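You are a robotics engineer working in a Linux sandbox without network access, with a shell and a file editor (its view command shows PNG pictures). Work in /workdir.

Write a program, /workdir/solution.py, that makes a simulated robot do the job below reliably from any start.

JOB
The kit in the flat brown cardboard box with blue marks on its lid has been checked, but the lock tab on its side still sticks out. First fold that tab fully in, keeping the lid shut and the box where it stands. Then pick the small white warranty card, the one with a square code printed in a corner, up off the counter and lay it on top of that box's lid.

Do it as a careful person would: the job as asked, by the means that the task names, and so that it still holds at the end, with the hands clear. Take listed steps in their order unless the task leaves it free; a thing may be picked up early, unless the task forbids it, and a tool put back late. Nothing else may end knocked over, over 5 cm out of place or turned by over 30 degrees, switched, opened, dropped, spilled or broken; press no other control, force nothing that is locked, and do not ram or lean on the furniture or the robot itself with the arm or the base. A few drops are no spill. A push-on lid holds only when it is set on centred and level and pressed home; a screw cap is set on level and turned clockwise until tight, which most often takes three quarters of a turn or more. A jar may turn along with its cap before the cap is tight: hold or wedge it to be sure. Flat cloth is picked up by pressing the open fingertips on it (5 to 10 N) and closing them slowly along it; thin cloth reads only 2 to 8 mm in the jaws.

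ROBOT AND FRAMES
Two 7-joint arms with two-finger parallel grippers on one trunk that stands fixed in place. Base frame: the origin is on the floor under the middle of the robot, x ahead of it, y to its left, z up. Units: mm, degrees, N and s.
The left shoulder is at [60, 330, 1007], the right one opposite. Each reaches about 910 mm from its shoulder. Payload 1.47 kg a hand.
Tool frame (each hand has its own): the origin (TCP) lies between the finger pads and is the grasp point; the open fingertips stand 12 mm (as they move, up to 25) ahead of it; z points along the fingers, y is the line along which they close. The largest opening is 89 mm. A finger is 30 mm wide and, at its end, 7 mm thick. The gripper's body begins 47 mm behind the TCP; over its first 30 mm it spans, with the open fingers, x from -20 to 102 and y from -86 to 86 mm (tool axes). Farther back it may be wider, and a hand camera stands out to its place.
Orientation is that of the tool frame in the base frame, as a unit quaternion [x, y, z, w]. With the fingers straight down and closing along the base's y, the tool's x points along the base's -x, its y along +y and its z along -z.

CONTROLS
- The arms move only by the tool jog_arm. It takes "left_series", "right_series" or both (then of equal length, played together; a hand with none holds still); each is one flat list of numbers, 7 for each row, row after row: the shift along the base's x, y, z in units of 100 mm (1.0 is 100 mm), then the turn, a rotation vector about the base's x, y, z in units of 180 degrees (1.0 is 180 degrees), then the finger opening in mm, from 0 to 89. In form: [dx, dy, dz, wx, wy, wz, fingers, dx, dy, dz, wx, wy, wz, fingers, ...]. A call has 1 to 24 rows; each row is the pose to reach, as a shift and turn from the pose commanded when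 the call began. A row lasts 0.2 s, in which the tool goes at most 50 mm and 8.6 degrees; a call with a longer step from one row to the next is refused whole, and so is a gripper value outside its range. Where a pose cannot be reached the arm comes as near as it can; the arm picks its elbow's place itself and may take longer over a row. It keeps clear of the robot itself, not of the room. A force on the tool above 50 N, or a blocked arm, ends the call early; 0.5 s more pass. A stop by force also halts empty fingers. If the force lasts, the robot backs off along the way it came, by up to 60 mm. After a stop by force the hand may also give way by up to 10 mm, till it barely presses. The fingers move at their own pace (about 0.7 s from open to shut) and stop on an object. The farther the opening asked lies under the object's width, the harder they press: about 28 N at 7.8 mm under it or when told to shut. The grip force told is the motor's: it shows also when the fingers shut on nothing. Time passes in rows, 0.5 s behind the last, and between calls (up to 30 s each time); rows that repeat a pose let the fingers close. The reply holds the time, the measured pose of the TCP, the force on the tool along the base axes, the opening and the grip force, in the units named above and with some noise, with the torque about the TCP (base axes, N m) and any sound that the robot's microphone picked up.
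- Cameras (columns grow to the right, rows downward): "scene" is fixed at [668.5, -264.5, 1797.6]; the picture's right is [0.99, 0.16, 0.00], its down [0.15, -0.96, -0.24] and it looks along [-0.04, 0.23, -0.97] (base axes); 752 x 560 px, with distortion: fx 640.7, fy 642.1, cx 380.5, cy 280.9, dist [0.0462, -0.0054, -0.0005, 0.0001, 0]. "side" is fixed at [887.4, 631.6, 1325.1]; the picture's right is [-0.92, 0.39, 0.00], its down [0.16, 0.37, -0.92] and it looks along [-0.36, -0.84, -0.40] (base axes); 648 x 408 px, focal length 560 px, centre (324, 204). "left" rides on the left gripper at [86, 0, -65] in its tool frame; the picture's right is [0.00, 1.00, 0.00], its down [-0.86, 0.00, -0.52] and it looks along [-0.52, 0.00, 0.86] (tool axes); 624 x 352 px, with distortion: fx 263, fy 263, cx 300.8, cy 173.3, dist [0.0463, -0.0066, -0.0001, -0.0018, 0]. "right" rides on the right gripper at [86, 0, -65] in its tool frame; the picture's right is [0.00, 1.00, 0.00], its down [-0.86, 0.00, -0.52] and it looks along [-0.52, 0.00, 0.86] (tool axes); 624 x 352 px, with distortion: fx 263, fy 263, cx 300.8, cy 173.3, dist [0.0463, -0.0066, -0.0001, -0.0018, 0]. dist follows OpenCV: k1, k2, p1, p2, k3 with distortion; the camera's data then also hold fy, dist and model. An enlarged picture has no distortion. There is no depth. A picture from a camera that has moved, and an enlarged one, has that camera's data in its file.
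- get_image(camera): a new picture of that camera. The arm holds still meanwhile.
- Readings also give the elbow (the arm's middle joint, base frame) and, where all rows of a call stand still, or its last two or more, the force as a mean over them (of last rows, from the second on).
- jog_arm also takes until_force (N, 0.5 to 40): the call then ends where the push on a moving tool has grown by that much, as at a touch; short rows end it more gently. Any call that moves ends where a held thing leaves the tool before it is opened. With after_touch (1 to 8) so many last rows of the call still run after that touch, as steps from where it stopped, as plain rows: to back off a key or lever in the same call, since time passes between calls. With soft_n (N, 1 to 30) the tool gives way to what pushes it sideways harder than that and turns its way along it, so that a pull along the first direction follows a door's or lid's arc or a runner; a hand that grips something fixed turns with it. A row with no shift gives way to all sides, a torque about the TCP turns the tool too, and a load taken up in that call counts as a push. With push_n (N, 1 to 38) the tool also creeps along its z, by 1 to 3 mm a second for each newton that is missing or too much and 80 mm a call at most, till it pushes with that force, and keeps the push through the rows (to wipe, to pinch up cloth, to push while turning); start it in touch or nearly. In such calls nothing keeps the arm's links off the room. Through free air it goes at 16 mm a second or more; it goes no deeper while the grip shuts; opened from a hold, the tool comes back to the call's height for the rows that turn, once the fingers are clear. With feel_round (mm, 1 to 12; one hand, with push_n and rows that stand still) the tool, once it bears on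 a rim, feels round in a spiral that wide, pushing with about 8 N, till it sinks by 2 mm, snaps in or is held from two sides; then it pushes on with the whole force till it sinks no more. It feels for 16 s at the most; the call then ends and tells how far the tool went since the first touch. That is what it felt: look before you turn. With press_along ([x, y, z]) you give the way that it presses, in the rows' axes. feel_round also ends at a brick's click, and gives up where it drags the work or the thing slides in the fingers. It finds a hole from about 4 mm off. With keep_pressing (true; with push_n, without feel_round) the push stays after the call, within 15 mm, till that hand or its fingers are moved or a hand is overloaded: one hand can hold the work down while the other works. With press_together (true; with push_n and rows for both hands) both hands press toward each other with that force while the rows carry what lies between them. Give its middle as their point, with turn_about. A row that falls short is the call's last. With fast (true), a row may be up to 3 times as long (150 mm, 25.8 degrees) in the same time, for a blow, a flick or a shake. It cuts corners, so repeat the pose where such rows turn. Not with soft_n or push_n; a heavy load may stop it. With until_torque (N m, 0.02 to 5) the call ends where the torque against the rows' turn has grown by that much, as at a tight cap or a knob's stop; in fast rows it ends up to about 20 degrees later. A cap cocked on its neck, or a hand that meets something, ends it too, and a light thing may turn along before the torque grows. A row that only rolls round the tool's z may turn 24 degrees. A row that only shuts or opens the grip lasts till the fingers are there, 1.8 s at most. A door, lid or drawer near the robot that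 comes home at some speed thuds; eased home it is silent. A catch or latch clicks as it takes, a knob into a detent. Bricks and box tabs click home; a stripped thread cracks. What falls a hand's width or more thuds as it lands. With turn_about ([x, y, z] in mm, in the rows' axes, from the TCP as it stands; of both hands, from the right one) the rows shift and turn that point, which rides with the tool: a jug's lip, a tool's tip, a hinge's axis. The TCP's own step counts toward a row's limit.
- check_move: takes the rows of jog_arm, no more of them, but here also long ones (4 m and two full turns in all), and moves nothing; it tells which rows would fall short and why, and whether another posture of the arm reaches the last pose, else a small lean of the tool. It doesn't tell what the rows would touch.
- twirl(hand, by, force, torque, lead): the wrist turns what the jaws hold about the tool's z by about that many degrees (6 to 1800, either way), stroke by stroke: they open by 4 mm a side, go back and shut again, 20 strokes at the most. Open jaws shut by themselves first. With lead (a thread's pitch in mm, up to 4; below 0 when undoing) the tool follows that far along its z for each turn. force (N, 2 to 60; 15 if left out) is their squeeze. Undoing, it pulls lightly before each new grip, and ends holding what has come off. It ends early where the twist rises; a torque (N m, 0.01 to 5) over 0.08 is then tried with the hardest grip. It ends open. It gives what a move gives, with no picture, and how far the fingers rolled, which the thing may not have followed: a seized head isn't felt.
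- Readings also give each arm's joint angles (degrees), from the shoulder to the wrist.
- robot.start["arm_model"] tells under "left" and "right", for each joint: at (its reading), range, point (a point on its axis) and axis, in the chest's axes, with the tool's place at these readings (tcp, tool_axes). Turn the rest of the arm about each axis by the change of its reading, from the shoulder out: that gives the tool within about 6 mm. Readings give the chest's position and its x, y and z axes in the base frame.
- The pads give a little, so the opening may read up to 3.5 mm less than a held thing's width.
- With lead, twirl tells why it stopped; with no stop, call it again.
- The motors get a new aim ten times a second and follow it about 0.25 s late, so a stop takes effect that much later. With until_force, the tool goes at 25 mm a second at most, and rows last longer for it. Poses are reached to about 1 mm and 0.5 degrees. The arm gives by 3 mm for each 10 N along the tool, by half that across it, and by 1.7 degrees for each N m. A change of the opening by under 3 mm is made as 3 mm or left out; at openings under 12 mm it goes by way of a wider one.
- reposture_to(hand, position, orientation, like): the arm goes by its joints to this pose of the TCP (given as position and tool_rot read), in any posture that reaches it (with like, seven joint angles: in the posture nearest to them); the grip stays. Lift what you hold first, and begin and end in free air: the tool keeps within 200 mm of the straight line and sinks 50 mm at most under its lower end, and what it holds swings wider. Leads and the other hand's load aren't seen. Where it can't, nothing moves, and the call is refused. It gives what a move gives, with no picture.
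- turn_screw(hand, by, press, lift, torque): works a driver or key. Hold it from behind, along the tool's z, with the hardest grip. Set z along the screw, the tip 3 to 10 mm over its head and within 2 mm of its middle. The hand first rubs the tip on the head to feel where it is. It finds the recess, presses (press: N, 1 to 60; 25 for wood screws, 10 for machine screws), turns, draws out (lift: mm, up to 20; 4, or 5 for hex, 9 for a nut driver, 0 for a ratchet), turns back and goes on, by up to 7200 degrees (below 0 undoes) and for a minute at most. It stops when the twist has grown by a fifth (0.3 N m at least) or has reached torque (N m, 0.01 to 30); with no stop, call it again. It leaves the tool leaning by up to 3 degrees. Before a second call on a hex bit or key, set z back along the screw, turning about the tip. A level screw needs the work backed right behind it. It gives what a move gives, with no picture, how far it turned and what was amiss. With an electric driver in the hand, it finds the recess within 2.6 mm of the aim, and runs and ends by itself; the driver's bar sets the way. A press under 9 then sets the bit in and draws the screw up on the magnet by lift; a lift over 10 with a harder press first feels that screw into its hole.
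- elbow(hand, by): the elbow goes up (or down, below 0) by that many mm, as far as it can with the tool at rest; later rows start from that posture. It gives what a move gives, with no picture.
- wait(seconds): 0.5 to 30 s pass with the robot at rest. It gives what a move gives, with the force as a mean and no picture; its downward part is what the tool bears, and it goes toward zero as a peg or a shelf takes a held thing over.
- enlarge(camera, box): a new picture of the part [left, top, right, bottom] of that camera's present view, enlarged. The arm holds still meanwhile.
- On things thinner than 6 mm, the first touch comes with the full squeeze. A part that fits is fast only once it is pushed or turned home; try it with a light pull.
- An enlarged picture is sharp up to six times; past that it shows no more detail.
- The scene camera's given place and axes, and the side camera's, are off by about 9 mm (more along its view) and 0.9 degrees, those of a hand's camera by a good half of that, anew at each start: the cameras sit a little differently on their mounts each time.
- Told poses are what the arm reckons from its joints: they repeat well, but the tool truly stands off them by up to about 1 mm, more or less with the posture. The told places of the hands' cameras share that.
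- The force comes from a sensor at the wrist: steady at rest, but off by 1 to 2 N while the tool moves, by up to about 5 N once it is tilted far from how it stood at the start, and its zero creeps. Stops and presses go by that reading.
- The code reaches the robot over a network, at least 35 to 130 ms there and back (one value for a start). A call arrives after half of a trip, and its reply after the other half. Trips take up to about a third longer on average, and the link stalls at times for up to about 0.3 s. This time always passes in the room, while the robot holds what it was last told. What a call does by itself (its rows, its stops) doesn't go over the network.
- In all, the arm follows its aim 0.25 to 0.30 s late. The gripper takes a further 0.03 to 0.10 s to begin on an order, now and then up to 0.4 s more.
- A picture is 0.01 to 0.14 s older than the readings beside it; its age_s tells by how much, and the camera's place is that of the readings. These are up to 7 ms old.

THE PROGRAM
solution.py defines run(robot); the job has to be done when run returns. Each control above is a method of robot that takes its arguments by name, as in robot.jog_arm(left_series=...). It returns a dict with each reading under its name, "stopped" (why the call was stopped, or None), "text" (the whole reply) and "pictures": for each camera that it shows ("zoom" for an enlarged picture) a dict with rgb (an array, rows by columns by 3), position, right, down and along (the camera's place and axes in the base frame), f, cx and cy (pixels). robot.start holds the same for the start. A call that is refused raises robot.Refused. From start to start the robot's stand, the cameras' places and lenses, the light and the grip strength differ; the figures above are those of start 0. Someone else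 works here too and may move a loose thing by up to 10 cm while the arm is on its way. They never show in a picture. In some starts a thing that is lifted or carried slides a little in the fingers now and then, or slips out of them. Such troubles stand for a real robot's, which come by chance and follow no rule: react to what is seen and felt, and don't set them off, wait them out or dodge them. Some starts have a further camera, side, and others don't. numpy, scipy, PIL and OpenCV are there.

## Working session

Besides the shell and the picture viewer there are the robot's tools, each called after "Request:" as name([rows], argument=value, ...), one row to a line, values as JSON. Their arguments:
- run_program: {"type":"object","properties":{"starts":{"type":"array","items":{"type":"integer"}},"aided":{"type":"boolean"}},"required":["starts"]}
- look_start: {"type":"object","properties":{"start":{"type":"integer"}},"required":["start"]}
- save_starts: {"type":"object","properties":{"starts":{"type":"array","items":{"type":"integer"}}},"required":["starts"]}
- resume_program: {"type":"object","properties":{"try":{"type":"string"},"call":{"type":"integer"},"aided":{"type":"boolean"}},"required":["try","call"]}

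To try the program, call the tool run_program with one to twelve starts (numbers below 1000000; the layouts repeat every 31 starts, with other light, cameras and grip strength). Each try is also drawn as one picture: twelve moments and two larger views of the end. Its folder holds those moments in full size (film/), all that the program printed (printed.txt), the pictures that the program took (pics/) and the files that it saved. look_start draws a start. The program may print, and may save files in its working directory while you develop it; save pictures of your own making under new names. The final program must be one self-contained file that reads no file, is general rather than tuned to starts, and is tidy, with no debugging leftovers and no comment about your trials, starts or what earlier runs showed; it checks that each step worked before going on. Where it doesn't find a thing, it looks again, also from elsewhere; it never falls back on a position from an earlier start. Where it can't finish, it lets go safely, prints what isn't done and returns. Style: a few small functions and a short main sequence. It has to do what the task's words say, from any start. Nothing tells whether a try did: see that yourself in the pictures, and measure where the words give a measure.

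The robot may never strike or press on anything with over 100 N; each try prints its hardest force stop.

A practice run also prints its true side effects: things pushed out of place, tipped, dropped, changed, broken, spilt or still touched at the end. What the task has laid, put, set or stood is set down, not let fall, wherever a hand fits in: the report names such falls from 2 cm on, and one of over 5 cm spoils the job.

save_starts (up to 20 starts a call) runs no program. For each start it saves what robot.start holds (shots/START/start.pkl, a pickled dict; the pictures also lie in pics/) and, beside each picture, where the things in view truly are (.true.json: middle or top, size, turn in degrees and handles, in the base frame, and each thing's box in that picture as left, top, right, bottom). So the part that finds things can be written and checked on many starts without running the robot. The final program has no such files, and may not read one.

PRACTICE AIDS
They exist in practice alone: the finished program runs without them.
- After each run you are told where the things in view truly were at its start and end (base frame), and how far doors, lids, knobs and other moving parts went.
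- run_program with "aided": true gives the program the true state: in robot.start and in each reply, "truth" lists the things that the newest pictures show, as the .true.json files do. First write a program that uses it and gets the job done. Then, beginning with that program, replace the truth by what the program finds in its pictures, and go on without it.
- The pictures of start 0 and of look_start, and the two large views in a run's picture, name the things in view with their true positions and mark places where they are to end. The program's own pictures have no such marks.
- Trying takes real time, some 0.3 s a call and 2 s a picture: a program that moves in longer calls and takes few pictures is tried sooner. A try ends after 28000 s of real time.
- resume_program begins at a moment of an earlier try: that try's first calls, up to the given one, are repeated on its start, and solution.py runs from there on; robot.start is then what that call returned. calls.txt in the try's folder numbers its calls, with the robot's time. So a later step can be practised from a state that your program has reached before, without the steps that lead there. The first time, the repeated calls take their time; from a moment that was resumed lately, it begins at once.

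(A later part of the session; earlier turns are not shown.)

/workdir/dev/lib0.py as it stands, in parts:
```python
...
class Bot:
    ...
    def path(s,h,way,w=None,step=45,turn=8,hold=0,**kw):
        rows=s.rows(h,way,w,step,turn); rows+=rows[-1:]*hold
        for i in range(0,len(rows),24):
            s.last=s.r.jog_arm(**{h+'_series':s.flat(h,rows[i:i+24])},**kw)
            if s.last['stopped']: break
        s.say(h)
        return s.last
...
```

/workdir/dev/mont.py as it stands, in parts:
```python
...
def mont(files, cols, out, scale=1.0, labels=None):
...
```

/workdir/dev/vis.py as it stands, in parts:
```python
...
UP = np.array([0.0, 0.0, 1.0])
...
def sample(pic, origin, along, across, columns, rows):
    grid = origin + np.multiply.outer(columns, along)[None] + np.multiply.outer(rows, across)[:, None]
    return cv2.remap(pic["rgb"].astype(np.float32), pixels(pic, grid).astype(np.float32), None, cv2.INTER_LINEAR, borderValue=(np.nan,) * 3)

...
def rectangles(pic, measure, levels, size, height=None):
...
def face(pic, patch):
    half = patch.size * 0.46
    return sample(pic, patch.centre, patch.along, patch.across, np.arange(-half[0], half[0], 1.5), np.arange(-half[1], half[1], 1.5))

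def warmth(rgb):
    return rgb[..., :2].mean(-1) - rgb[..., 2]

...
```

```bash
cd /workdir; cat dev/t2.py; cat dev/e7.py; cat dev/e4.py; cat dev/e5.py; cat dev/e6.py; cat dev/mont.py
```

```text
import sys,os,pickle,json,time,glob; sys.path.insert(0,'dev')
from vis import *
from mont import mont
np.set_printoptions(precision=1,suppress=True)
strips=[];lab=[];cp=[]
for f in sorted(glob.glob('runs/011_*/views.pkl')):
    d=pickle.load(open(f,'rb')); s=f.split('start')[1].split('/')[0]
    o=s+' '
    for k in('box','boxz'):
        pic=d[k]; rgb=cv2.GaussianBlur(pic['rgb'].astype(np.float32),(0,0),0.8)
        B=[p for p in rectangles(pic,warmth(rgb),range(12,100,5),BOX) if p.fit<8 and 400<p.centre[2]<1200]
        p=B[0]; o+=f"{k} {p.centre-d['C']} {p.size} yaw {np.degrees(np.arctan(p.along[1]/p.along[0])):.1f} fit {p.fit:.1f} | "
    u=p.along*np.sign(p.along[0]); n=np.cross(UP,u)
    im=sample(pic,p.centre-[0,0,15],u,n,np.arange(-125,125,.7),np.arange(60,135,.7))
    strips.append(np.nan_to_num(im)[...,::-1].astype(np.uint8)); lab.append(s)
    pic=d['cardpic']; rgb=cv2.GaussianBlur(pic['rgb'].astype(np.float32),(0,0),0.8)
    K=[p for p in rectangles(pic,rgb.min(-1),range(90,250,12),CARD) if p.fit<4 and 700<p.centre[2]<900]
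    p=K[0]; o+=f"card {p.centre-d['card']['centre']} fit {p.fit:.1f} {np.degrees(np.arctan(p.along[1]/p.along[0])):.1f}"
    cp.append(pic['rgb'][...,::-1])
    print(o)
mont(strips,4,'view/a.png',1,lab); mont(cp,4,'view/b.png',0.55,lab)
def run(robot):
    b=Bot(robot)
    lid=truth(robot.start,'box lid'); card=truth(robot.start,'warranty card'); C=np.array(lid['centre']); c=np.array(card['centre']); edge=C[0]-97
    out={'C':C,'card':card,'edge':edge}
    Rl=pointing(-27,38,180); cam=C+[-80,41,310]
    b.go('left',[430,250,1080],pointing(0,0,0))
    b.post('left',cam-Rl@[86,0,-65-TIP],Rl,[0,20,20,90,0,45,0])
    out['box']=b.pic('left'); out['boxz']=b.zoom('left',[95,0,505,231])
    b.go('left',[420,250,1100],pointing(0,10,180))
    Rr=pointing(0,20,-90); cam=np.array([min(c[0]-80,690),c[1]-130,1070])
    b.post('right',cam-Rr@[86,0,-65-TIP],Rr,[0,20,0,90,0,50,90])
    out['cardpic']=b.pic('right')
    b.go('right',[edge-55,-300,900],pointing(0,60,-90),w=34)
    b.go('right',[edge-55,-300,801],pointing(0,80,-90))
    b.go('right',[edge+10,-300,801],pointing(0,80,-90),step=4,until_force=2)
    b.go('right',[edge-55,-300,801],pointing(0,80,-90))
    pickle.dump(out,open('views.pkl','wb'))
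def run(robot):
    b=Bot(robot)
    tab=truth(robot.start,'lock tab'); lid=truth(robot.start,'box lid'); card=truth(robot.start,'warranty card')
    P=np.array(tab['pivot']); u=unit(-np.array(tab['axis'])*[1,1,0]); n=np.cross(UP,u); C=np.array(lid['centre'])
    edge=P[0]-37
    def state(nm):
        t=truth(b.last,nm); print('   TRUE',nm,t and {k:t[k] for k in('now','pivot','centre','own_corners') if k in t}); return t
    # look
    Rl=pointing(-27,30,180)
    cam=C+[-80,41,300]; tipl=cam-Rl@[86,0,-65-TIP]
    b.post('left',tipl,Rl,[-20,20,0,100,0,60,0])
    b.pic('left'); b.zoom('left',[120,0,480,203])
    al=np.radians(32); R=frame(-n*np.cos(al)-UP*np.sin(al), -u)
    def at(a,h,s=0): return P+n*a+UP*h+u*s
    b.go('left',at(110,150),pointing(-40,40,90+45*0),w=0) if 0 else None
    b.post('left',at(90,90),R,[-10,20,0,120,0,-30,-90])
    Rr=pointing(20,35,-90)
    b.post('right',C+[0,0,120],Rr,[20,20,0,100,0,30,90])
    b.go('right',C+[0,0,20],Rr,w=0)
    b.go('right',C+[0,0,-10],Rr,step=3,until_force=2); state('box lid')
    b.go('right',b.tip('right'),Rr,hold=5,push_n=7,press_along=[0,0,-1],keep_pressing=True); state('lock tab')
    b.go('left',at(45,40,52),R,w=0); b.go('left',at(20,10,52),R)
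    b.go('left',at(-10,10,52),R,step=2,until_force=2); print('wall a',np.dot(b.tip('left')-P,n)); state('lock tab')
    b.path('left',[(at(48,10,52)-R[:,2]*TIP,R),(at(48,-10,0)-R[:,2]*TIP,R)])
    b.go('left',at(48,-36),R,step=3,until_force=2); h0=b.tip('left')[2]-P[2]+1.5; print('h0',h0)
    b.path('left',[(at(a,h)-R[:,2]*TIP,R) for a,h in[(48,h0),(22,h0)]],step=8); state('lock tab')
    b.zoom_at('side',P,70)
    for a,h in [(22,-14),(23,-4),(22,6),(19,12),(16,15)]:
        b.go('left',at(a,h),R,step=4); state('lock tab')
    b.go('left',at(2,15),R,step=1.5,until_force=2.5); print('end a',np.dot(b.tip('left')-P,n)); state('lock tab')
    print(b.last['text'][-400:], b.last['right_force'])
    b.zoom_at('side',P,70)
    b.go('left',at(90,90),R)
    b.go('right',C+[0,0,100],Rr); state('lock tab')
    Rc=pointing(0,20,-90)
    b.go('right',[edge+40,-300,1000],Rc,w=89)
    b.post('left',tipl,Rl,[-20,20,0,100,0,60,0]); b.go('left',tipl,Rl,w=89,hold=3)
    b.pic('left'); b.zoom('left',[120,0,480,203]); b.pic('right')
    b.go('left',[420,250,1100],pointing(0,10,180))
def run(robot):
    b=Bot(robot); h='right'
    def cardnow(c='right'):
        b.pic(c); t=truth(b.last,'warranty card'); print('CARD',t and (t['centre'],t['own_corners'],t.get('lies_open'))); return t
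    def zoom(P,half=70):
        cam=b.pic('side'); u,v=project(cam,P); hv=half*408/648; u=np.clip(u,half,648-half); v=np.clip(v,hv,408-hv); b.zoom('side',[u-half,v-hv,u+half,v+hv])
    card=cardnow(); lid=truth(b.last,'box lid'); C=np.array(lid['centre']); edge=C[0]-97
    c=np.array(card['centre'])
    R=pointing(-15,48,-90)
    b.go(h,c+[-15,0,60],R,w=0); cardnow()
    b.go(h,c+[-15,0,15],R); b.go(h,c+[-15,0,-10],R,step=3,until_force=2); z=b.tip(h)[2]
    R2=pointing(15,48,-90)
    b.go(h,[edge+80,-310,z],R2,step=12,turn=4,push_n=4,press_along=[0,0,-1])
    b.go(h,b.tip(h)+[0,0,50],R2); card=cardnow(); c=np.array(card['centre'])
    R=pointing(-16,48,-90)
    b.go(h,c+[15,0,15],R); b.go(h,c+[15,0,-10],R,step=3,until_force=2)
    R2=pointing(17,48,-90)
    b.go(h,[edge+18+15,-310,z],R2,step=6,turn=4,push_n=4,press_along=[0,0,-1])
    b.go(h,b.tip(h)+[0,0,50],R2); card=cardnow(); c=np.array(card['centre'])
    R=pointing(0,90,-90)
    b.go(h,[edge-70,c[1],900],pointing(0,60,-90),w=30); cardnow()
    b.go(h,[edge-70,c[1],801],R); cardnow()
    b.go(h,[edge-8,c[1],801],R,step=10); cardnow()
    b.go(h,[edge-8,c[1],801],R,w=0,hold=3); cardnow(); print(b.last['right_grip_force'])
    b.go(h,[edge,c[1],830],R,step=15); 
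    b.go(h,[edge+20,c[1],915],R,step=25); cardnow(); zoom(b.tip(h))
    u=np.array([.857,.515,0]); R=pointing(31,70,-90)
    b.go(h,C-u*30+[0,0,60],R,step=25); cardnow(); zoom(b.tip(h))
    b.go(h,C-u*30+[0,0,-5],R,step=3,until_force=2); cardnow(); zoom(b.tip(h))
    t=b.tip(h)
    b.go(h,t+[0,0,7],R,w=12,hold=3); cardnow(); zoom(t)
    b.go(h,t+[0,0,7]-R[:,2]*60,R,step=8); cardnow(); zoom(t)
def run(robot):
    b=Bot(robot); h='right'; b.w[h]=0
    def cardnow(c='right'):
        b.pic(c); t=truth(b.last,'warranty card'); print('CARD',t and (t['centre'],t['own_corners'],t.get('lies_open'))); return t
    def zoom(P,half=70):
        cam=b.pic('side'); u,v=project(cam,P); hv=half*408/648; u=np.clip(u,half,648-half); v=np.clip(v,hv,408-hv); b.zoom('side',[u-half,v-hv,u+half,v+hv])
    C=np.array([787,-48,870.])
    u=np.array([.94,.342,0]); R=pointing(20,68,-90)
    b.go(h,C-u*20+[0,0,60],R,step=25)
    b.go(h,C-u*24+[0,0,32],R,step=10); cardnow()
    R=pointing(20,42,-90)
    b.go(h,C-u*30+[0,0,20],R,step=10,turn=5); cardnow(); zoom(b.tip(h))
    b.go(h,C-u*30+[0,0,-8],R,step=2,until_force=2); cardnow(); zoom(b.tip(h))
    t=b.tip(h); up=R[:,1]*np.sign(R[2,1])
    b.go(h,t+[0,0,2]+up*8,R,w=0)
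    b.go(h,t+[0,0,2]+up*8,R,w=16,hold=2); cardnow(); zoom(t)
    b.go(h,t+[0,0,2]+up*8-u*20,R,step=6); cardnow(); zoom(t)
    b.go(h,t+[0,0,2]+up*8-u*45,R,step=6); cardnow(); zoom(t)
    b.go(h,t+[0,0,80]-u*80,R); cardnow(); zoom(t)
import sys, cv2, numpy as np
def mont(files, cols, out, scale=1.0, labels=None):
    ims=[cv2.imread(f) if isinstance(f,str) else f for f in files]
    ims=[i if i is not None else np.zeros((10,10,3),np.uint8) for i in ims]
    ims=[cv2.resize(i,None,fx=scale,fy=scale,interpolation=cv2.INTER_AREA if scale<1 else cv2.INTER_CUBIC) if scale!=1 else i.copy() for i in ims]
    h=max(i.shape[0] for i in ims); w=max(i.shape[1] for i in ims)
    rows=(len(ims)+cols-1)//cols
    M=np.zeros((rows*h,cols*w,3),np.uint8)
    for k,i in enumerate(ims):
        if labels: cv2.putText(i,str(labels[k]),(5,20),0,0.7,(0,255,255),2)
        M[k//cols*h:k//cols*h+i.shape[0],k%cols*w:k%cols*w+i.shape[1]]=i
    cv2.imwrite(out,M)
```

```bash
cd /workdir; cat > dev/t3.py <<'E'
import sys,pickle,glob; sys.path.insert(0,'dev')
from mont import mont
ims=[];lab=[];cp=[]
for f in sorted(glob.glob('runs/011_*/views.pkl')):
    d=pickle.load(open(f,'rb')); s=f.split('start')[1].split('/')[0]
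    ims.append(d['boxz']['rgb'][...,::-1]); lab.append(s); cp.append(d['cardpic']['rgb'][...,::-1])
    print(s,d['boxz']['rgb'].shape)
mont(ims,3,'view/a.png',0.6,lab); mont(cp,3,'view/b.png',0.8,lab)
E
python3 dev/t3.py
```

```text
1 (350, 624, 3)
10 (350, 624, 3)
11 (350, 624, 3)
12 (350, 624, 3)
13 (350, 624, 3)
14 (350, 624, 3)
3 (350, 624, 3)
4 (350, 624, 3)
5 (350, 624, 3)
7 (350, 624, 3)
8 (350, 624, 3)
9 (350, 624, 3)
```

View /workdir/view/a.png

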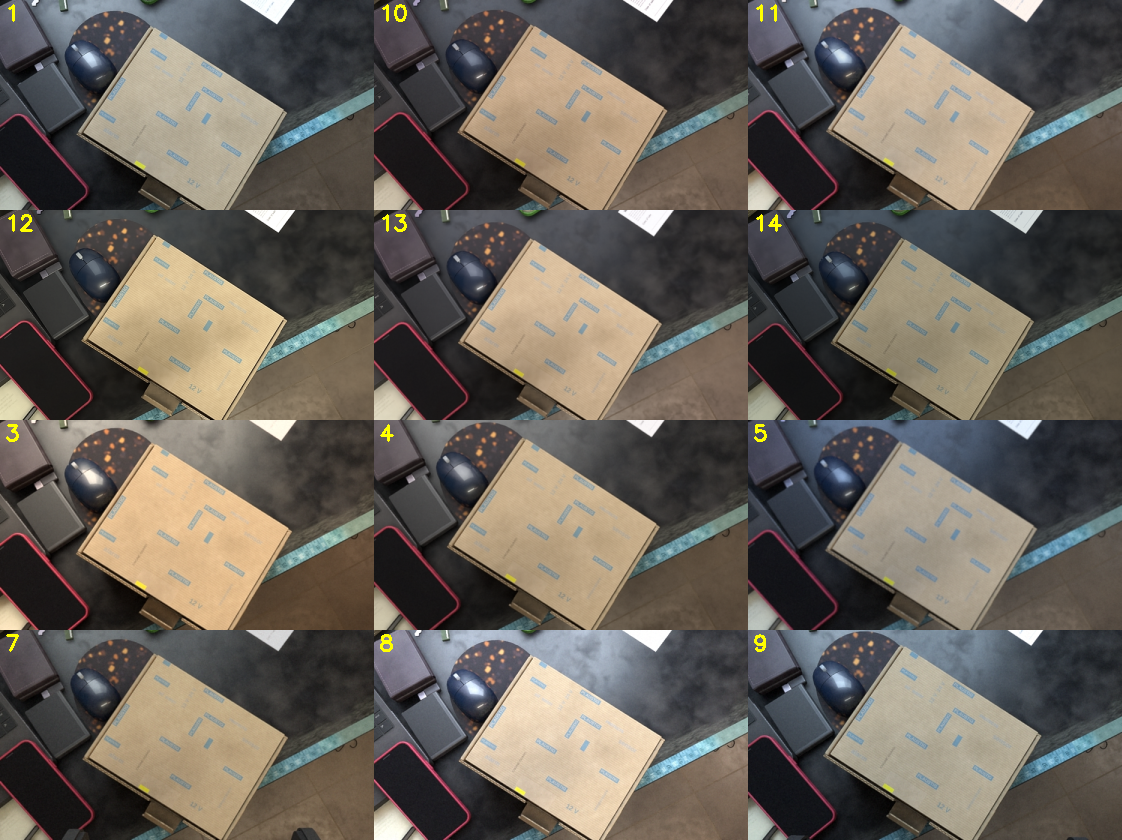

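View /workdir/view/b.png

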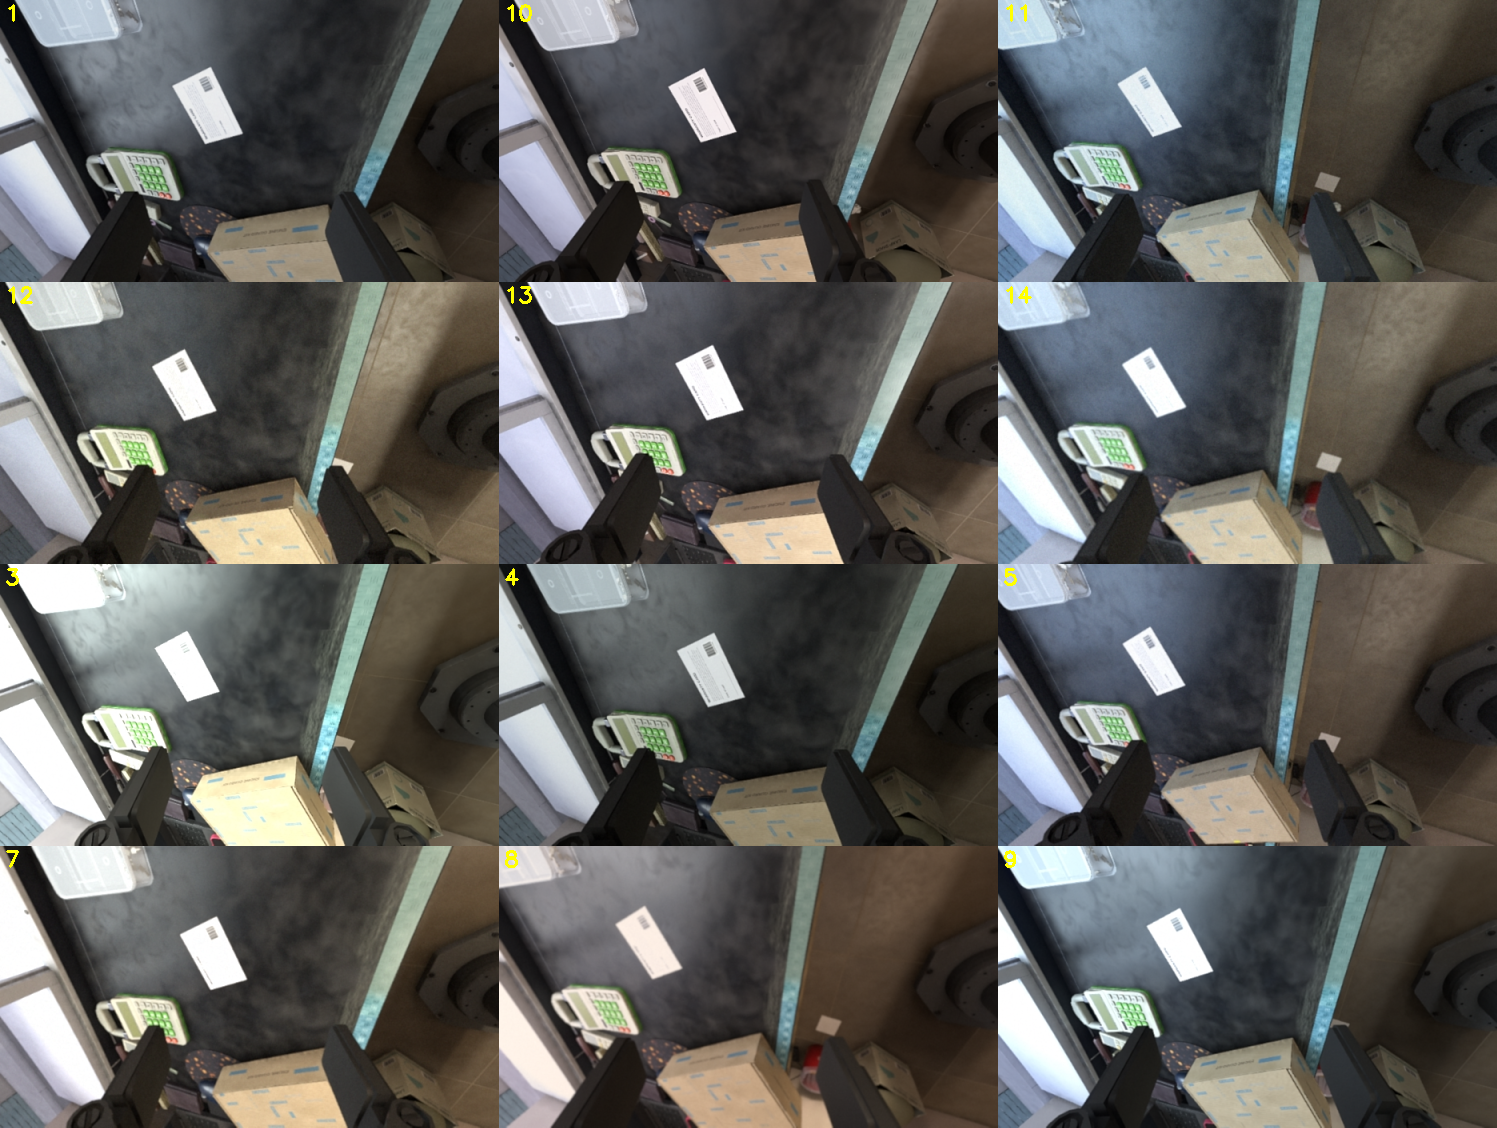

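```bash
cd /workdir; sed -i "s/d\['boxz'\]\['rgb'\]\[/d['box']['rgb'][/; s/mont(ims,3,'view\/a.png',0.6,lab)/mont(ims,3,'view\/a.png',0.8,lab)/" dev/t3.py; python3 dev/t3.py >/dev/null; cat runs/011_start3/printed.txt | cut -c1-200 | head -20; ls runs/011_start3 runs/011_start3/pics
```

```text
l 1.2 tip [ 430.   250.3 1080.3] F [0.2, -0.4, -0.1] w 88.7 q [  48  -22  -29  113  -10   86 -158] wr [ 359  280 1352] []
l 5.3 tip [ 6.4560e+02 -1.0000e+00  1.0567e+03] F [-0.1, 0.2, 1.1] w 88.7 q [  2  11  30 103 -14  30  12] wr [ 452  116 1225] []
l 7.7 tip [ 419.3  249.7 1100.1] F [0.3, 0.1, 0.4] w 88.7 q [ -6 -31  14 122   6  78   7] wr [ 296  259 1353] []
r 12.9 tip [ 720.5 -344.2  985.9] F [0.1, 0.3, -0.1] w 88.7 q [ 1 20 -3 91  2 49 87] wr [ 556 -342 1215] []
r 15.2 tip [ 585.2 -300.   900.1] F [0.0, 0.7, -0.2] w 34.0 q [ 39  12 -33 157   4 -47  96] wr [ 313 -306  970] []
r 16.4 tip [ 584.5 -300.2  800.9] F [0.1, 0.6, -0.2] w 34.0 q [ 30  61 -23 142  14 -94 114] wr [ 305 -332  780] []
r 20.4 tip [ 643.8 -300.2  801. ] F [-0.5, 0.1, 0.4] w 33.6 q [ 29  61 -24 132  12 -85 113] wr [ 365 -330  779] ['stopped in row 17 (right hand): the force on the tool changed by as mu']
r 21.4 tip [ 584.5 -299.1  801.5] F [0.2, 0.7, 0.0] w 34.0 q [ 30  60 -22 142  14 -94 113] wr [ 306 -329  780] []
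runs/011_start3:
calls.txt
film
film.png
pics
printed.txt
solution.py
views.pkl

runs/011_start3/pics:
000_left.json
000_left.png
000_right.json
000_right.png
000_scene.json
000_scene.png
000_side.json
000_side.png
004_left.json
004_left.png
005_zoom.json
005_zoom.png
009_right.json
009_right.png
```

View /workdir/view/a.png

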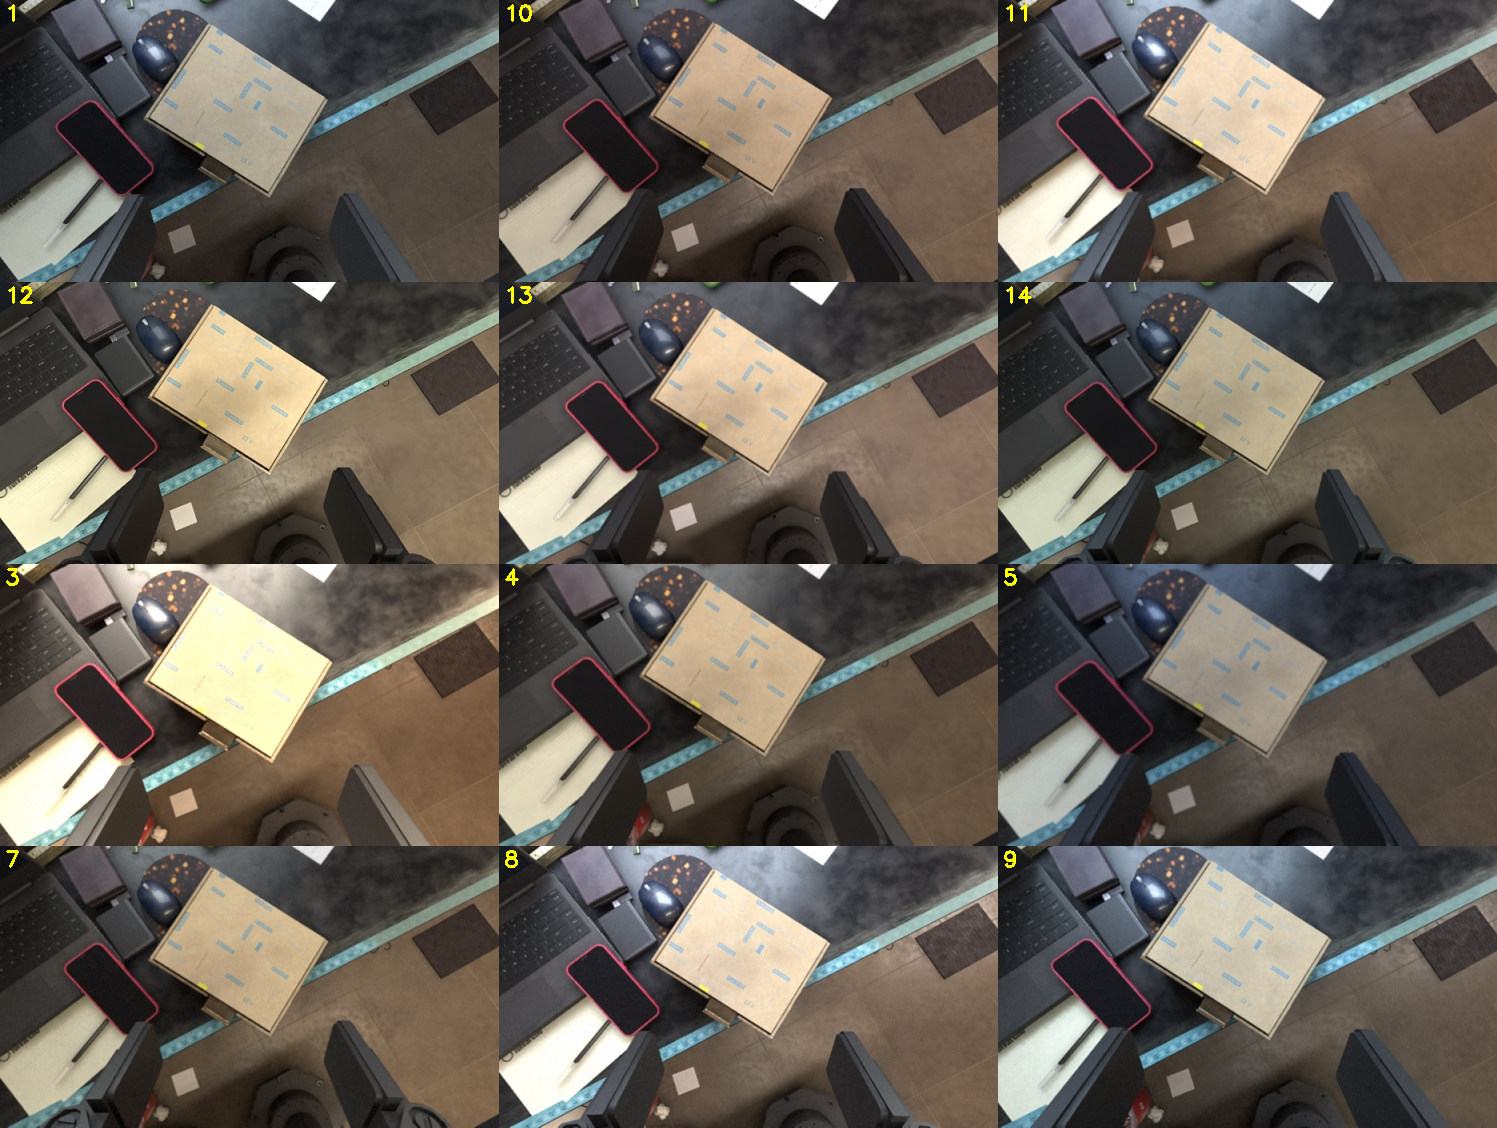

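View /workdir/start0/pics/000_scene.png

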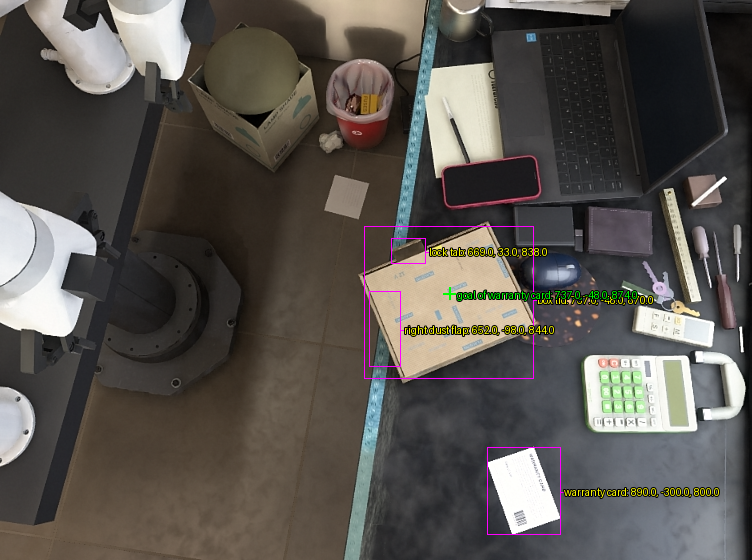

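```bash
cd /workdir; cat runs/011_start3/pics/005_zoom.json; echo; cat runs/011_start3/pics/004_left.json; echo; cat > dev/load.py <<'E'
import json, cv2, numpy as np
def load(f):
    d=json.load(open(f.replace('.png','.json')))
    d['rgb']=cv2.imread(f)[...,::-1].copy()
    for k in('position','right','down','along'): d[k]=np.array(d[k],float)
    return d
E
cat > dev/t4.py <<'E'
import sys,pickle,glob; sys.path.insert(0,'dev')
from vis import *
from mont import mont
from load import load
np.set_printoptions(precision=1,suppress=True)
BOX=np.array([209,162.])
pics=[]
for f in sorted(glob.glob('runs/011_*/views.pkl')):
    d=pickle.load(open(f,'rb')); s=f.split('start')[1].split('/')[0]
    pics.append((s,d['box'],d['C']))
for n in('002_left','003_zoom','036_left','037_zoom'): pics.append((n,load(f'runs/008_start2/pics/{n}.png'),np.array([787,-48,870.])))
ims=[];lab=[]
for s,pic,C in pics:
    rgb=cv2.GaussianBlur(pic['rgb'].astype(np.float32),(0,0),0.8); o=s+' '
    for nm,m,lv in(('w',warmth(rgb),range(12,100,5)),('wb',rgb[...,:2].mean(-1)-0.5*rgb[...,2],range(30,180,8))):
        B=[p for p in rectangles(pic,m,lv,BOX) if p.fit<8 and 400<p.centre[2]<1200]
        if B: p=B[0]; o+=f"{nm} {p.centre-C} {p.size} yaw {np.degrees(np.arctan(p.along[1]/p.along[0])):.1f} fit {p.fit:.1f} | "
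    print(o)
    u=p.along*np.sign(p.along[0]); n=np.cross(UP,u)
    im=sample(pic,p.centre-[0,0,33],u,n,np.arange(-125,125,.7),np.arange(60,145,.7))
    ims.append(np.nan_to_num(im)[...,::-1].astype(np.uint8)); lab.append(s)
mont(ims,4,'view/a.png',1,lab)
E
python3 dev/t4.py
```

```text
{"position": [658.2, -8.3, 1179.8], "right": [-0.4583, -0.8889, -0.002], "down": [-0.8824, 0.4552, -0.1192], "along": [0.1068, -0.0528, -0.9929], "f": 404.5, "cx": 311.8, "cy": 261.6, "age_s": 0.042}
{"position": [657.9, -7.8, 1179.7], "right": [-0.4586, -0.8887, -0.0026], "down": [-0.8822, 0.4556, -0.1189], "along": [0.1069, -0.0522, -0.9929], "f": 263.0, "cx": 300.8, "cy": 173.3, "fy": 263.0, "dist": [0.0463, -0.0066, -0.0001, -0.0018, 0], "model": "radial", "age_s": 0.038}
1 w [-6.8  8.3 16.7] [207.3 163.3] yaw 29.9 fit 2.3 | wb [-2.5  4.8 10.2] [209.6 161.5] yaw 30.5 fit 1.1 | 
10 w [-4.5 -0.9  8.7] [210.1 161.2] yaw 31.0 fit 1.5 | wb [-3.6 -1.6  9.2] [209.3 161.8] yaw 29.7 fit 1.3 | 
11 w [-0.   3.6  5.5] [209.2 161.9] yaw 29.2 fit 2.6 | wb [1.  3.8 9.1] [209.6 161.6] yaw 29.8 fit 1.2 | 
12 w [1.4 1.4 2.3] [210.5 160.8] yaw 31.0 fit 1.7 | wb [2.2 0.8 3.2] [209.4 161.7] yaw 28.8 fit 1.6 | 
13 w [-2.1  1.7 -0.9] [210.  161.3] yaw 30.5 fit 1.5 | wb [-2.2  1.2  1.7] [209.2 161.8] yaw 29.5 fit 1.3 | 
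14 w [-2.2  2.2  1.5] [209.4 161.7] yaw 30.2 fit 1.9 | wb [-0.8  1.4  0.9] [209.2 161.9] yaw 30.2 fit 1.2 | 
3 w [-9.2 10.6 16.1] [213.5 158.6] yaw 30.0 fit 7.2 | wb [-4.2  3.5 18.5] [209.5 161.6] yaw 29.9 fit 1.2 | 
4 w [ 5.3  6.3 13.6] [210.7 160.7] yaw 30.9 fit 1.8 | wb [ 5.3  5.6 16. ] [209.6 161.5] yaw 30.0 fit 1.3 | 
5 wb [ 2.   2.8 13.8] [209.5 161.6] yaw 29.6 fit 1.3 | 
7 w [ 4.  -0.7  5. ] [210.3 161. ] yaw 30.7 fit 1.8 | wb [ 4.4 -1.2  6.4] [209.5 161.6] yaw 30.6 fit 1.2 | 
8 w [-2.1 -1.6  5.6] [209.5 161.6] yaw 29.7 fit 1.9 | wb [-1.1 -2.6  7.5] [209. 162.] yaw 30.3 fit 1.0 | 
9 w [ 0.6  1.8 22.2] [209.8 161.4] yaw 29.0 fit 2.1 | wb [ 1.6  0.9 23.5] [209.5 161.6] yaw 29.9 fit 1.2 | 
002_left w [-1.2  4.8 13.2] [207.3 163.4] yaw 28.6 fit 5.9 | wb [ 1.1  2.  12.7] [210.  161.2] yaw 30.4 fit 2.8 | 
003_zoom w [-1.1  4.2 13.6] [208.4 162.4] yaw 30.6 fit 3.1 | wb [ 0.1  3.1 13.8] [209.2 161.9] yaw 30.7 fit 3.2 | 
036_left w [-0.3  3.7 10.9] [209.7 161.4] yaw 30.8 fit 3.8 | wb [ 1.4  2.1 10.8] [210.3 161. ] yaw 30.6 fit 3.0 | 
037_zoom w [-1.5  4.8 13.4] [208.9 162. ] yaw 31.1 fit 3.0 | wb [ 0.8  2.5 12. ] [210.5 160.8] yaw 30.9 fit 3.4 | 
```

View /workdir/view/a.png

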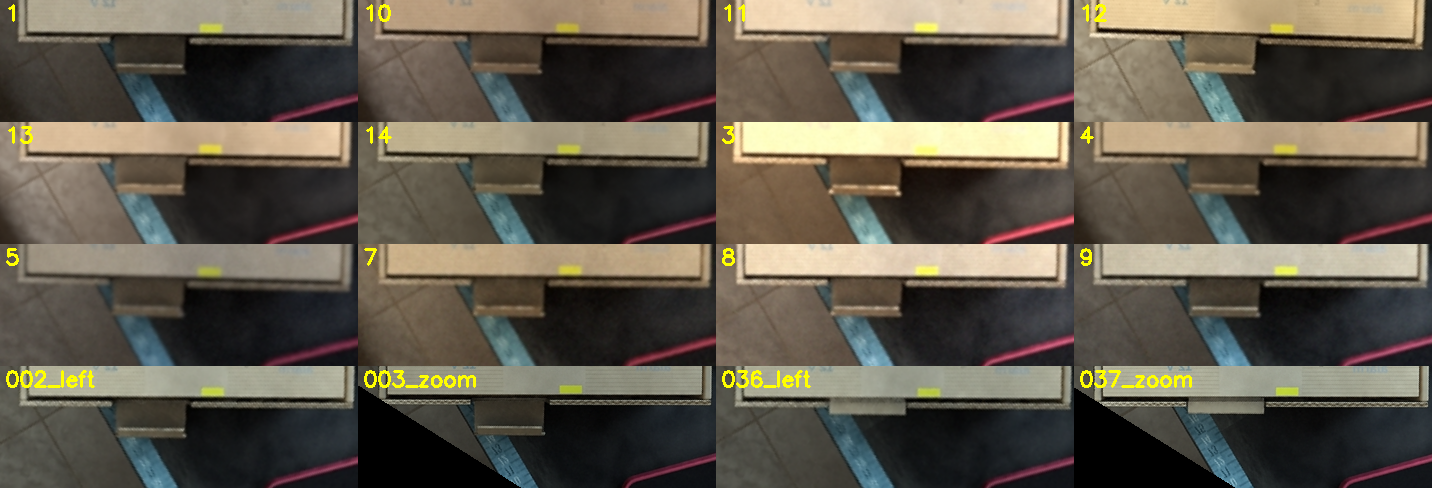

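```bash
cd /workdir; cat > dev/t5.py <<'E'
import sys,pickle,glob; sys.path.insert(0,'dev')
from vis import *
from mont import mont
from load import load
np.set_printoptions(precision=1,suppress=True)
BOX=np.array([209,162.])
def tan(rgb): return rgb@np.float32([.5,.5,-.5])
def find_tab(pic,box,out):
    along=np.cross(out,UP)
    s=np.arange(-105,105.); a=np.arange(14,52.)
    m=cv2.blur(tan(sample(pic,box.centre+out*81-UP*33,along,out,s,a)),(3,3))/np.nanmedian(tan(face(pic,box)))
    step=np.nan_to_num(m[:-6]-m[6:])
    win=np.lib.stride_tricks.sliding_window_view(step,50,axis=1)
    score=np.minimum(win,0.2).mean(-1)
    r,c=np.unravel_index(score.argmax(),score.shape)
    return s[c]+25,a[r]+3,score[r,c],np.percentile(win[r,c],25), np.percentile(win,25,axis=-1).max()
def find_edge(pic,top,near):
    best=None
    x=np.arange(-420,60,1.); y=np.arange(-110,110,2.)
    for deg in np.arange(-20,21,2):
        t=np.radians(deg); inward=np.array([np.cos(t),np.sin(t),0])
        m=sample(pic,np.r_[near[:2],top],inward,np.cross(UP,inward),x,y)[...,2]
        m=np.log(m+20)
        step=np.median(np.nan_to_num(m[:,5:]-m[:,:-5]),axis=0)
        k=step.argmax()
        if best is None or step[k]>best[0]: best=(step[k],deg,(np.r_[near[:2],top]+inward*(x[k]+2.5)),np.sort(step[np.abs(np.arange(len(step))-k)>8])[-1])
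    return best
pics=[]
for f in sorted(glob.glob('runs/011_*/views.pkl')):
    d=pickle.load(open(f,'rb')); s=f.split('start')[1].split('/')[0]
    pics.append((s,d['box'],d['C']))
    e=find_edge(d['cardpic'],800,np.array(d['card']['centre'])); print(s,'edge',round(e[0],2),e[1],e[2],d['edge'],round(e[3],2))
for n in('002_left','003_zoom','036_left','037_zoom'): pics.append((n,load(f'runs/008_start2/pics/{n}.png'),np.array([787,-48,870.])))
for s,pic,C in pics:
    rgb=cv2.GaussianBlur(pic['rgb'].astype(np.float32),(0,0),0.8)
    p=[p for p in rectangles(pic,tan(rgb),range(30,180,8),BOX) if p.fit<8 and 400<p.centre[2]<1200][0]
    u=p.along*np.sign(p.along[0]); n=np.cross(UP,u)
    print(s,np.round(find_tab(pic,p,n),2).tolist(),np.round(find_tab(pic,p,-n),2).tolist())
E
python3 dev/t5.py
```

```text
1 edge 1.48 0 [ 590.5 -300.   800. ] 590.0 0.06
10 edge 0.9 0 [ 604.5 -300.   800. ] 590.0 0.24
11 edge 0.88 0 [ 701.5 -300.   800. ] 690.0 0.15
12 edge 0.59 0 [ 646.5 -300.   800. ] 640.0 0.3
13 edge 1.22 0 [ 596.5 -300.   800. ] 590.0 0.06
14 edge 0.66 0 [ 694.5 -300.   800. ] 690.0 0.19
3 edge 0.99 0 [ 644.5 -300.   800. ] 640.0 0.13
4 edge 1.4 0 [ 591.5 -300.   800. ] 590.0 0.05
5 edge 0.78 0 [ 702.5 -300.   800. ] 690.0 0.2
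7 edge 1.25 0 [ 594.5 -300.   800. ] 590.0 0.05
8 edge 0.82 0 [ 698.5 -300.   800. ] 690.0 0.15
9 edge 0.9 0 [ 645.5 -300.   800. ] 640.0 0.15
1 [-19.0, 29.0, 0.19, 0.27, 0.29] [-67.0, 17.0, 0.2, 0.48, 0.71]
10 [-20.0, 30.0, 0.19, 0.24, 0.26] [-71.0, 17.0, 0.2, 0.63, 0.88]
11 [-20.0, 29.0, 0.19, 0.25, 0.26] [-67.0, 17.0, 0.2, 0.37, 0.67]
12 [-22.0, 30.0, 0.19, 0.26, 0.3] [-80.0, 17.0, 0.2, 0.69, 0.86]
13 [-19.0, 28.0, 0.19, 0.27, 0.27] [-70.0, 17.0, 0.2, 0.62, 0.73]
14 [-19.0, 29.0, 0.19, 0.24, 0.25] [-71.0, 17.0, 0.2, 0.63, 0.78]
3 [-21.0, 29.0, 0.2, 0.28, 0.28] [-26.0, 17.0, 0.2, 0.25, 0.57]
4 [-19.0, 29.0, 0.19, 0.2, 0.23] [-67.0, 17.0, 0.2, 0.34, 0.69]
5 [-21.0, 29.0, 0.2, 0.29, 0.29] [-71.0, 17.0, 0.2, 0.46, 0.79]
7 [-19.0, 29.0, 0.19, 0.24, 0.25] [-67.0, 17.0, 0.2, 0.3, 0.71]
8 [-19.0, 29.0, 0.19, 0.25, 0.26] [-66.0, 17.0, 0.2, 0.33, 0.62]
9 [-19.0, 28.0, 0.19, 0.3, 0.3] [-55.0, 17.0, 0.2, 0.29, 0.66]
002_left [-19.0, 27.0, 0.19, 0.33, 0.33] [28.0, 17.0, 0.2, 0.64, 0.86]
003_zoom [-18.0, 28.0, 0.2, 0.3, 0.35] [31.0, 17.0, 0.2, 0.49, 0.88]
036_left [-23.0, 18.0, 0.02, -0.01, 0.01] [29.0, 17.0, 0.2, 0.55, 0.84]
037_zoom [-20.0, 21.0, 0.02, -0.0, 0.01] [30.0, 17.0, 0.2, 0.64, 0.85]
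```

```bash
cd /workdir; python3 - <<'E'
import pickle,glob,numpy as np
L=[];R=[]
for f in glob.glob('shots/*/start.pkl'):
    d=pickle.load(open(f,'rb')); L.append(d['left_position']); R.append(d['right_position'])
print(np.min(L,0),np.max(L,0),np.min(R,0),np.max(R,0))
print(d.keys()); print(d['arm_model']['right']['range']); print(d['chest position'])
E
cat runs/011_start3/calls.txt | cut -c1-220; cat runs/008_start2/printed.txt | grep -v TRUE | cut -c1-190
```

```text
[ 355.    87.9 1056. ] [ 462.5  653.3 1160.7] [ 330.8 -267.6 1065.2] [ 433.4 -143.7 1162.7]
dict_keys(['stopped', 'text', 'time_s', 'left_position', 'left_tool_rot', 'left_force', 'left_wrist_torque', 'left_width', 'left_grip_force', 'left_joint angles', 'left_elbow', 'right_position', 'right_tool_rot', 'right_force', 'right_wrist_torque', 'right_width', 'right_grip_force', 'right_joint angles', 'right_elbow', 'chest position', 'chest axes', 'pictures', 'arm_model'])
[[-175.0, 175.0], [-116.0, 118.0], [-175.0, 175.0], [-3.0, 181.0], [-175.0, 175.0], [-95.0, 178.0], [-175.0, 175.0]]
[0.0, 0.0, 1007.1]
1 1.2 s jog_arm
2 5.3 s reposture_to
3 5.4 s get_image
4 5.5 s enlarge
5 7.7 s jog_arm
6 12.9 s reposture_to
7 12.9 s get_image
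8 15.2 s jog_arm
9 16.4 s jog_arm
10 20.4 s jog_arm
11 21.4 s jog_arm
l 3.8 tip [ 680.8    6.4 1049.9] F [0.8, 0.0, 0.0] w 88.8 q [  7  21  26  86 -14  45   8] wr [ 507  108 1246] []
l 8.0 tip [680.6  95.7 927.2] F [0.8, -0.5, -0.5] w 88.8 q [ -52   53   74  118   -3    6 -151] wr [ 496  276 1039] []
r 13.4 tip [787.  -48.2 989.1] F [-0.4, -0.7, -0.6] w 88.8 q [24 36 -4 74  2 35 90] wr [ 583 -124 1168] []
r 14.7 tip [787.4 -47.6 891.9] F [-0.2, -0.5, -0.1] w 0.0 q [24 42 -4 82  3 22 90] wr [ 583 -123 1070] []
r 17.0 tip [787.2 -48.3 873.2] F [-0.3, -0.2, 0.3] w 0.0 q [24 43 -3 82  3 20 89] wr [ 583 -122 1052] ['stopped in row 9 (right hand): the force on the tool changed by as muc']
r 18.9 tip [788.4 -48.4 871.7] F [0.1, -0.2, 5.9] w 0.0 q [24 43 -4 83  3 19 90] wr [ 582 -122 1048] []
l 20.5 tip [748.4  83.4 876.5] F [0.8, -0.5, -0.6] w 0.0 q [ -38   63   64  100   -6   10 -154] wr [564 262 991] []
l 21.4 tip [762.   62.2 848.4] F [0.9, -0.3, -0.7] w 0.0 q [ -32   67   62   95   -7    8 -154] wr [576 240 963] []
l 24.3 tip [769.9  47.1 846. ] F [0.6, 0.0, -0.5] w 0.0 q [ -29   68   60   92   -7    8 -153] wr [584 225 960] ['stopped in row 11 (left hand): the force on the tool changed by as muc']
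wall a 3.1472413092407003
l 25.6 tip [702.7  59.5 827.6] F [0.6, -0.3, -0.5] w 0.0 q [ -38   65   62  110   -9   -1 -152] wr [519 238 943] []
l 28.0 tip [702.6  59.3 807.1] F [1.0, -0.3, 0.2] w 0.0 q [ -38   68   61  109  -11   -2 -154] wr [517 238 922] ['stopped in row 9 (left hand): the force on the tool changed by as much']
h0 -28.35250876009843
l 29.7 tip [715.4  35.8 808.5] F [0.6, -0.8, -0.1] w 0.0 q [ -32   69   60  105  -10   -2 -152] wr [531 215 921] []
l 31.3 tip [716.   37.3 823.1] F [0.3, -0.1, -0.7] w 0.0 q [ -33   67   61  105  -10   -1 -151] wr [532 218 935] []
l 32.6 tip [715.3  38.1 833.4] F [0.6, -0.4, -0.3] w 0.0 q [ -34   66   62  105  -10    0 -151] wr [532 220 945] []
l 33.9 tip [716.   36.4 842.7] F [0.8, -0.3, -0.9] w 0.0 q [ -34   64   62  106  -10    0 -149] wr [532 218 953] []
l 35.0 tip [717.3  35.1 849.7] F [0.6, 0.1, -0.4] w 0.0 q [ -34   64   62  106  -10    0 -149] wr [533 218 959] []
l 36.1 tip [718.9  31.5 852.2] F [0.5, -0.3, 0.6] w 0.0 q [ -33   63   62  105  -10    0 -148] wr [535 214 961] []
l 37.9 tip [721.9  26.5 854. ] F [0.9, 0.4, 2.1] w 0.0 q [ -32   64   62  104  -10    1 -148] wr [538 210 963] ['heard: click', 'stopped in row 6 (left hand): the force on the tool changed b
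end a 9.887258712583858
, 3.4, 18.8, 90.1]
right_elbow: [279.2, -233.8, 1185.1]
left joints allow a turn about the tool's z of: [70.0, -360.0]
chest position: [-0.2, -0.1, 1007.1]
chest axes: [[1.0, 0.0, 0.0003], [0.0, 1.0, 0.0], [-0.0003, 0.0, 1.0]]
heard: click
stopped in row 6 (left hand): the force on the tool changed by as much as was asked; the commanded pose now lies on the row's line, as far along as the tool got [-1.3, 0.1, 6.2]
l 39.5 tip [680.7  95.2 923.8] F [0.7, -0.5, -0.4] w 0.0 q [ -52   55   73  117  -10    7 -146] wr [ 499  280 1033] []
r 40.9 tip [785.3 -48.5 963. ] F [-0.4, -0.2, -0.1] w 0.0 q [25 37 -5 77  3 32 90] wr [ 582 -122 1143] []
r 43.7 tip [ 730.3 -299.5  999.6] F [0.0, -0.1, -0.2] w 88.8 q [ 14  22 -13  86   5  52  90] wr [ 566 -298 1229] []
l 47.6 tip [ 680.5    7.1 1049.3] F [0.6, -0.3, -0.2] w 0.0 q [  5  22  28  86 -15  46   9] wr [ 508  109 1247] []
l 49.1 tip [ 680.4    6.  1049.8] F [0.6, 0.0, -0.2] w 88.8 q [  5  22  28  86 -15  45   9] wr [ 507  109 1246] []
l 51.9 tip [ 419.8  249.4 1100. ] F [-0.2, 0.0, 0.6] w 88.8 q [ -6 -31  15 121   6  78   6] wr [ 298  258 1353] []
```

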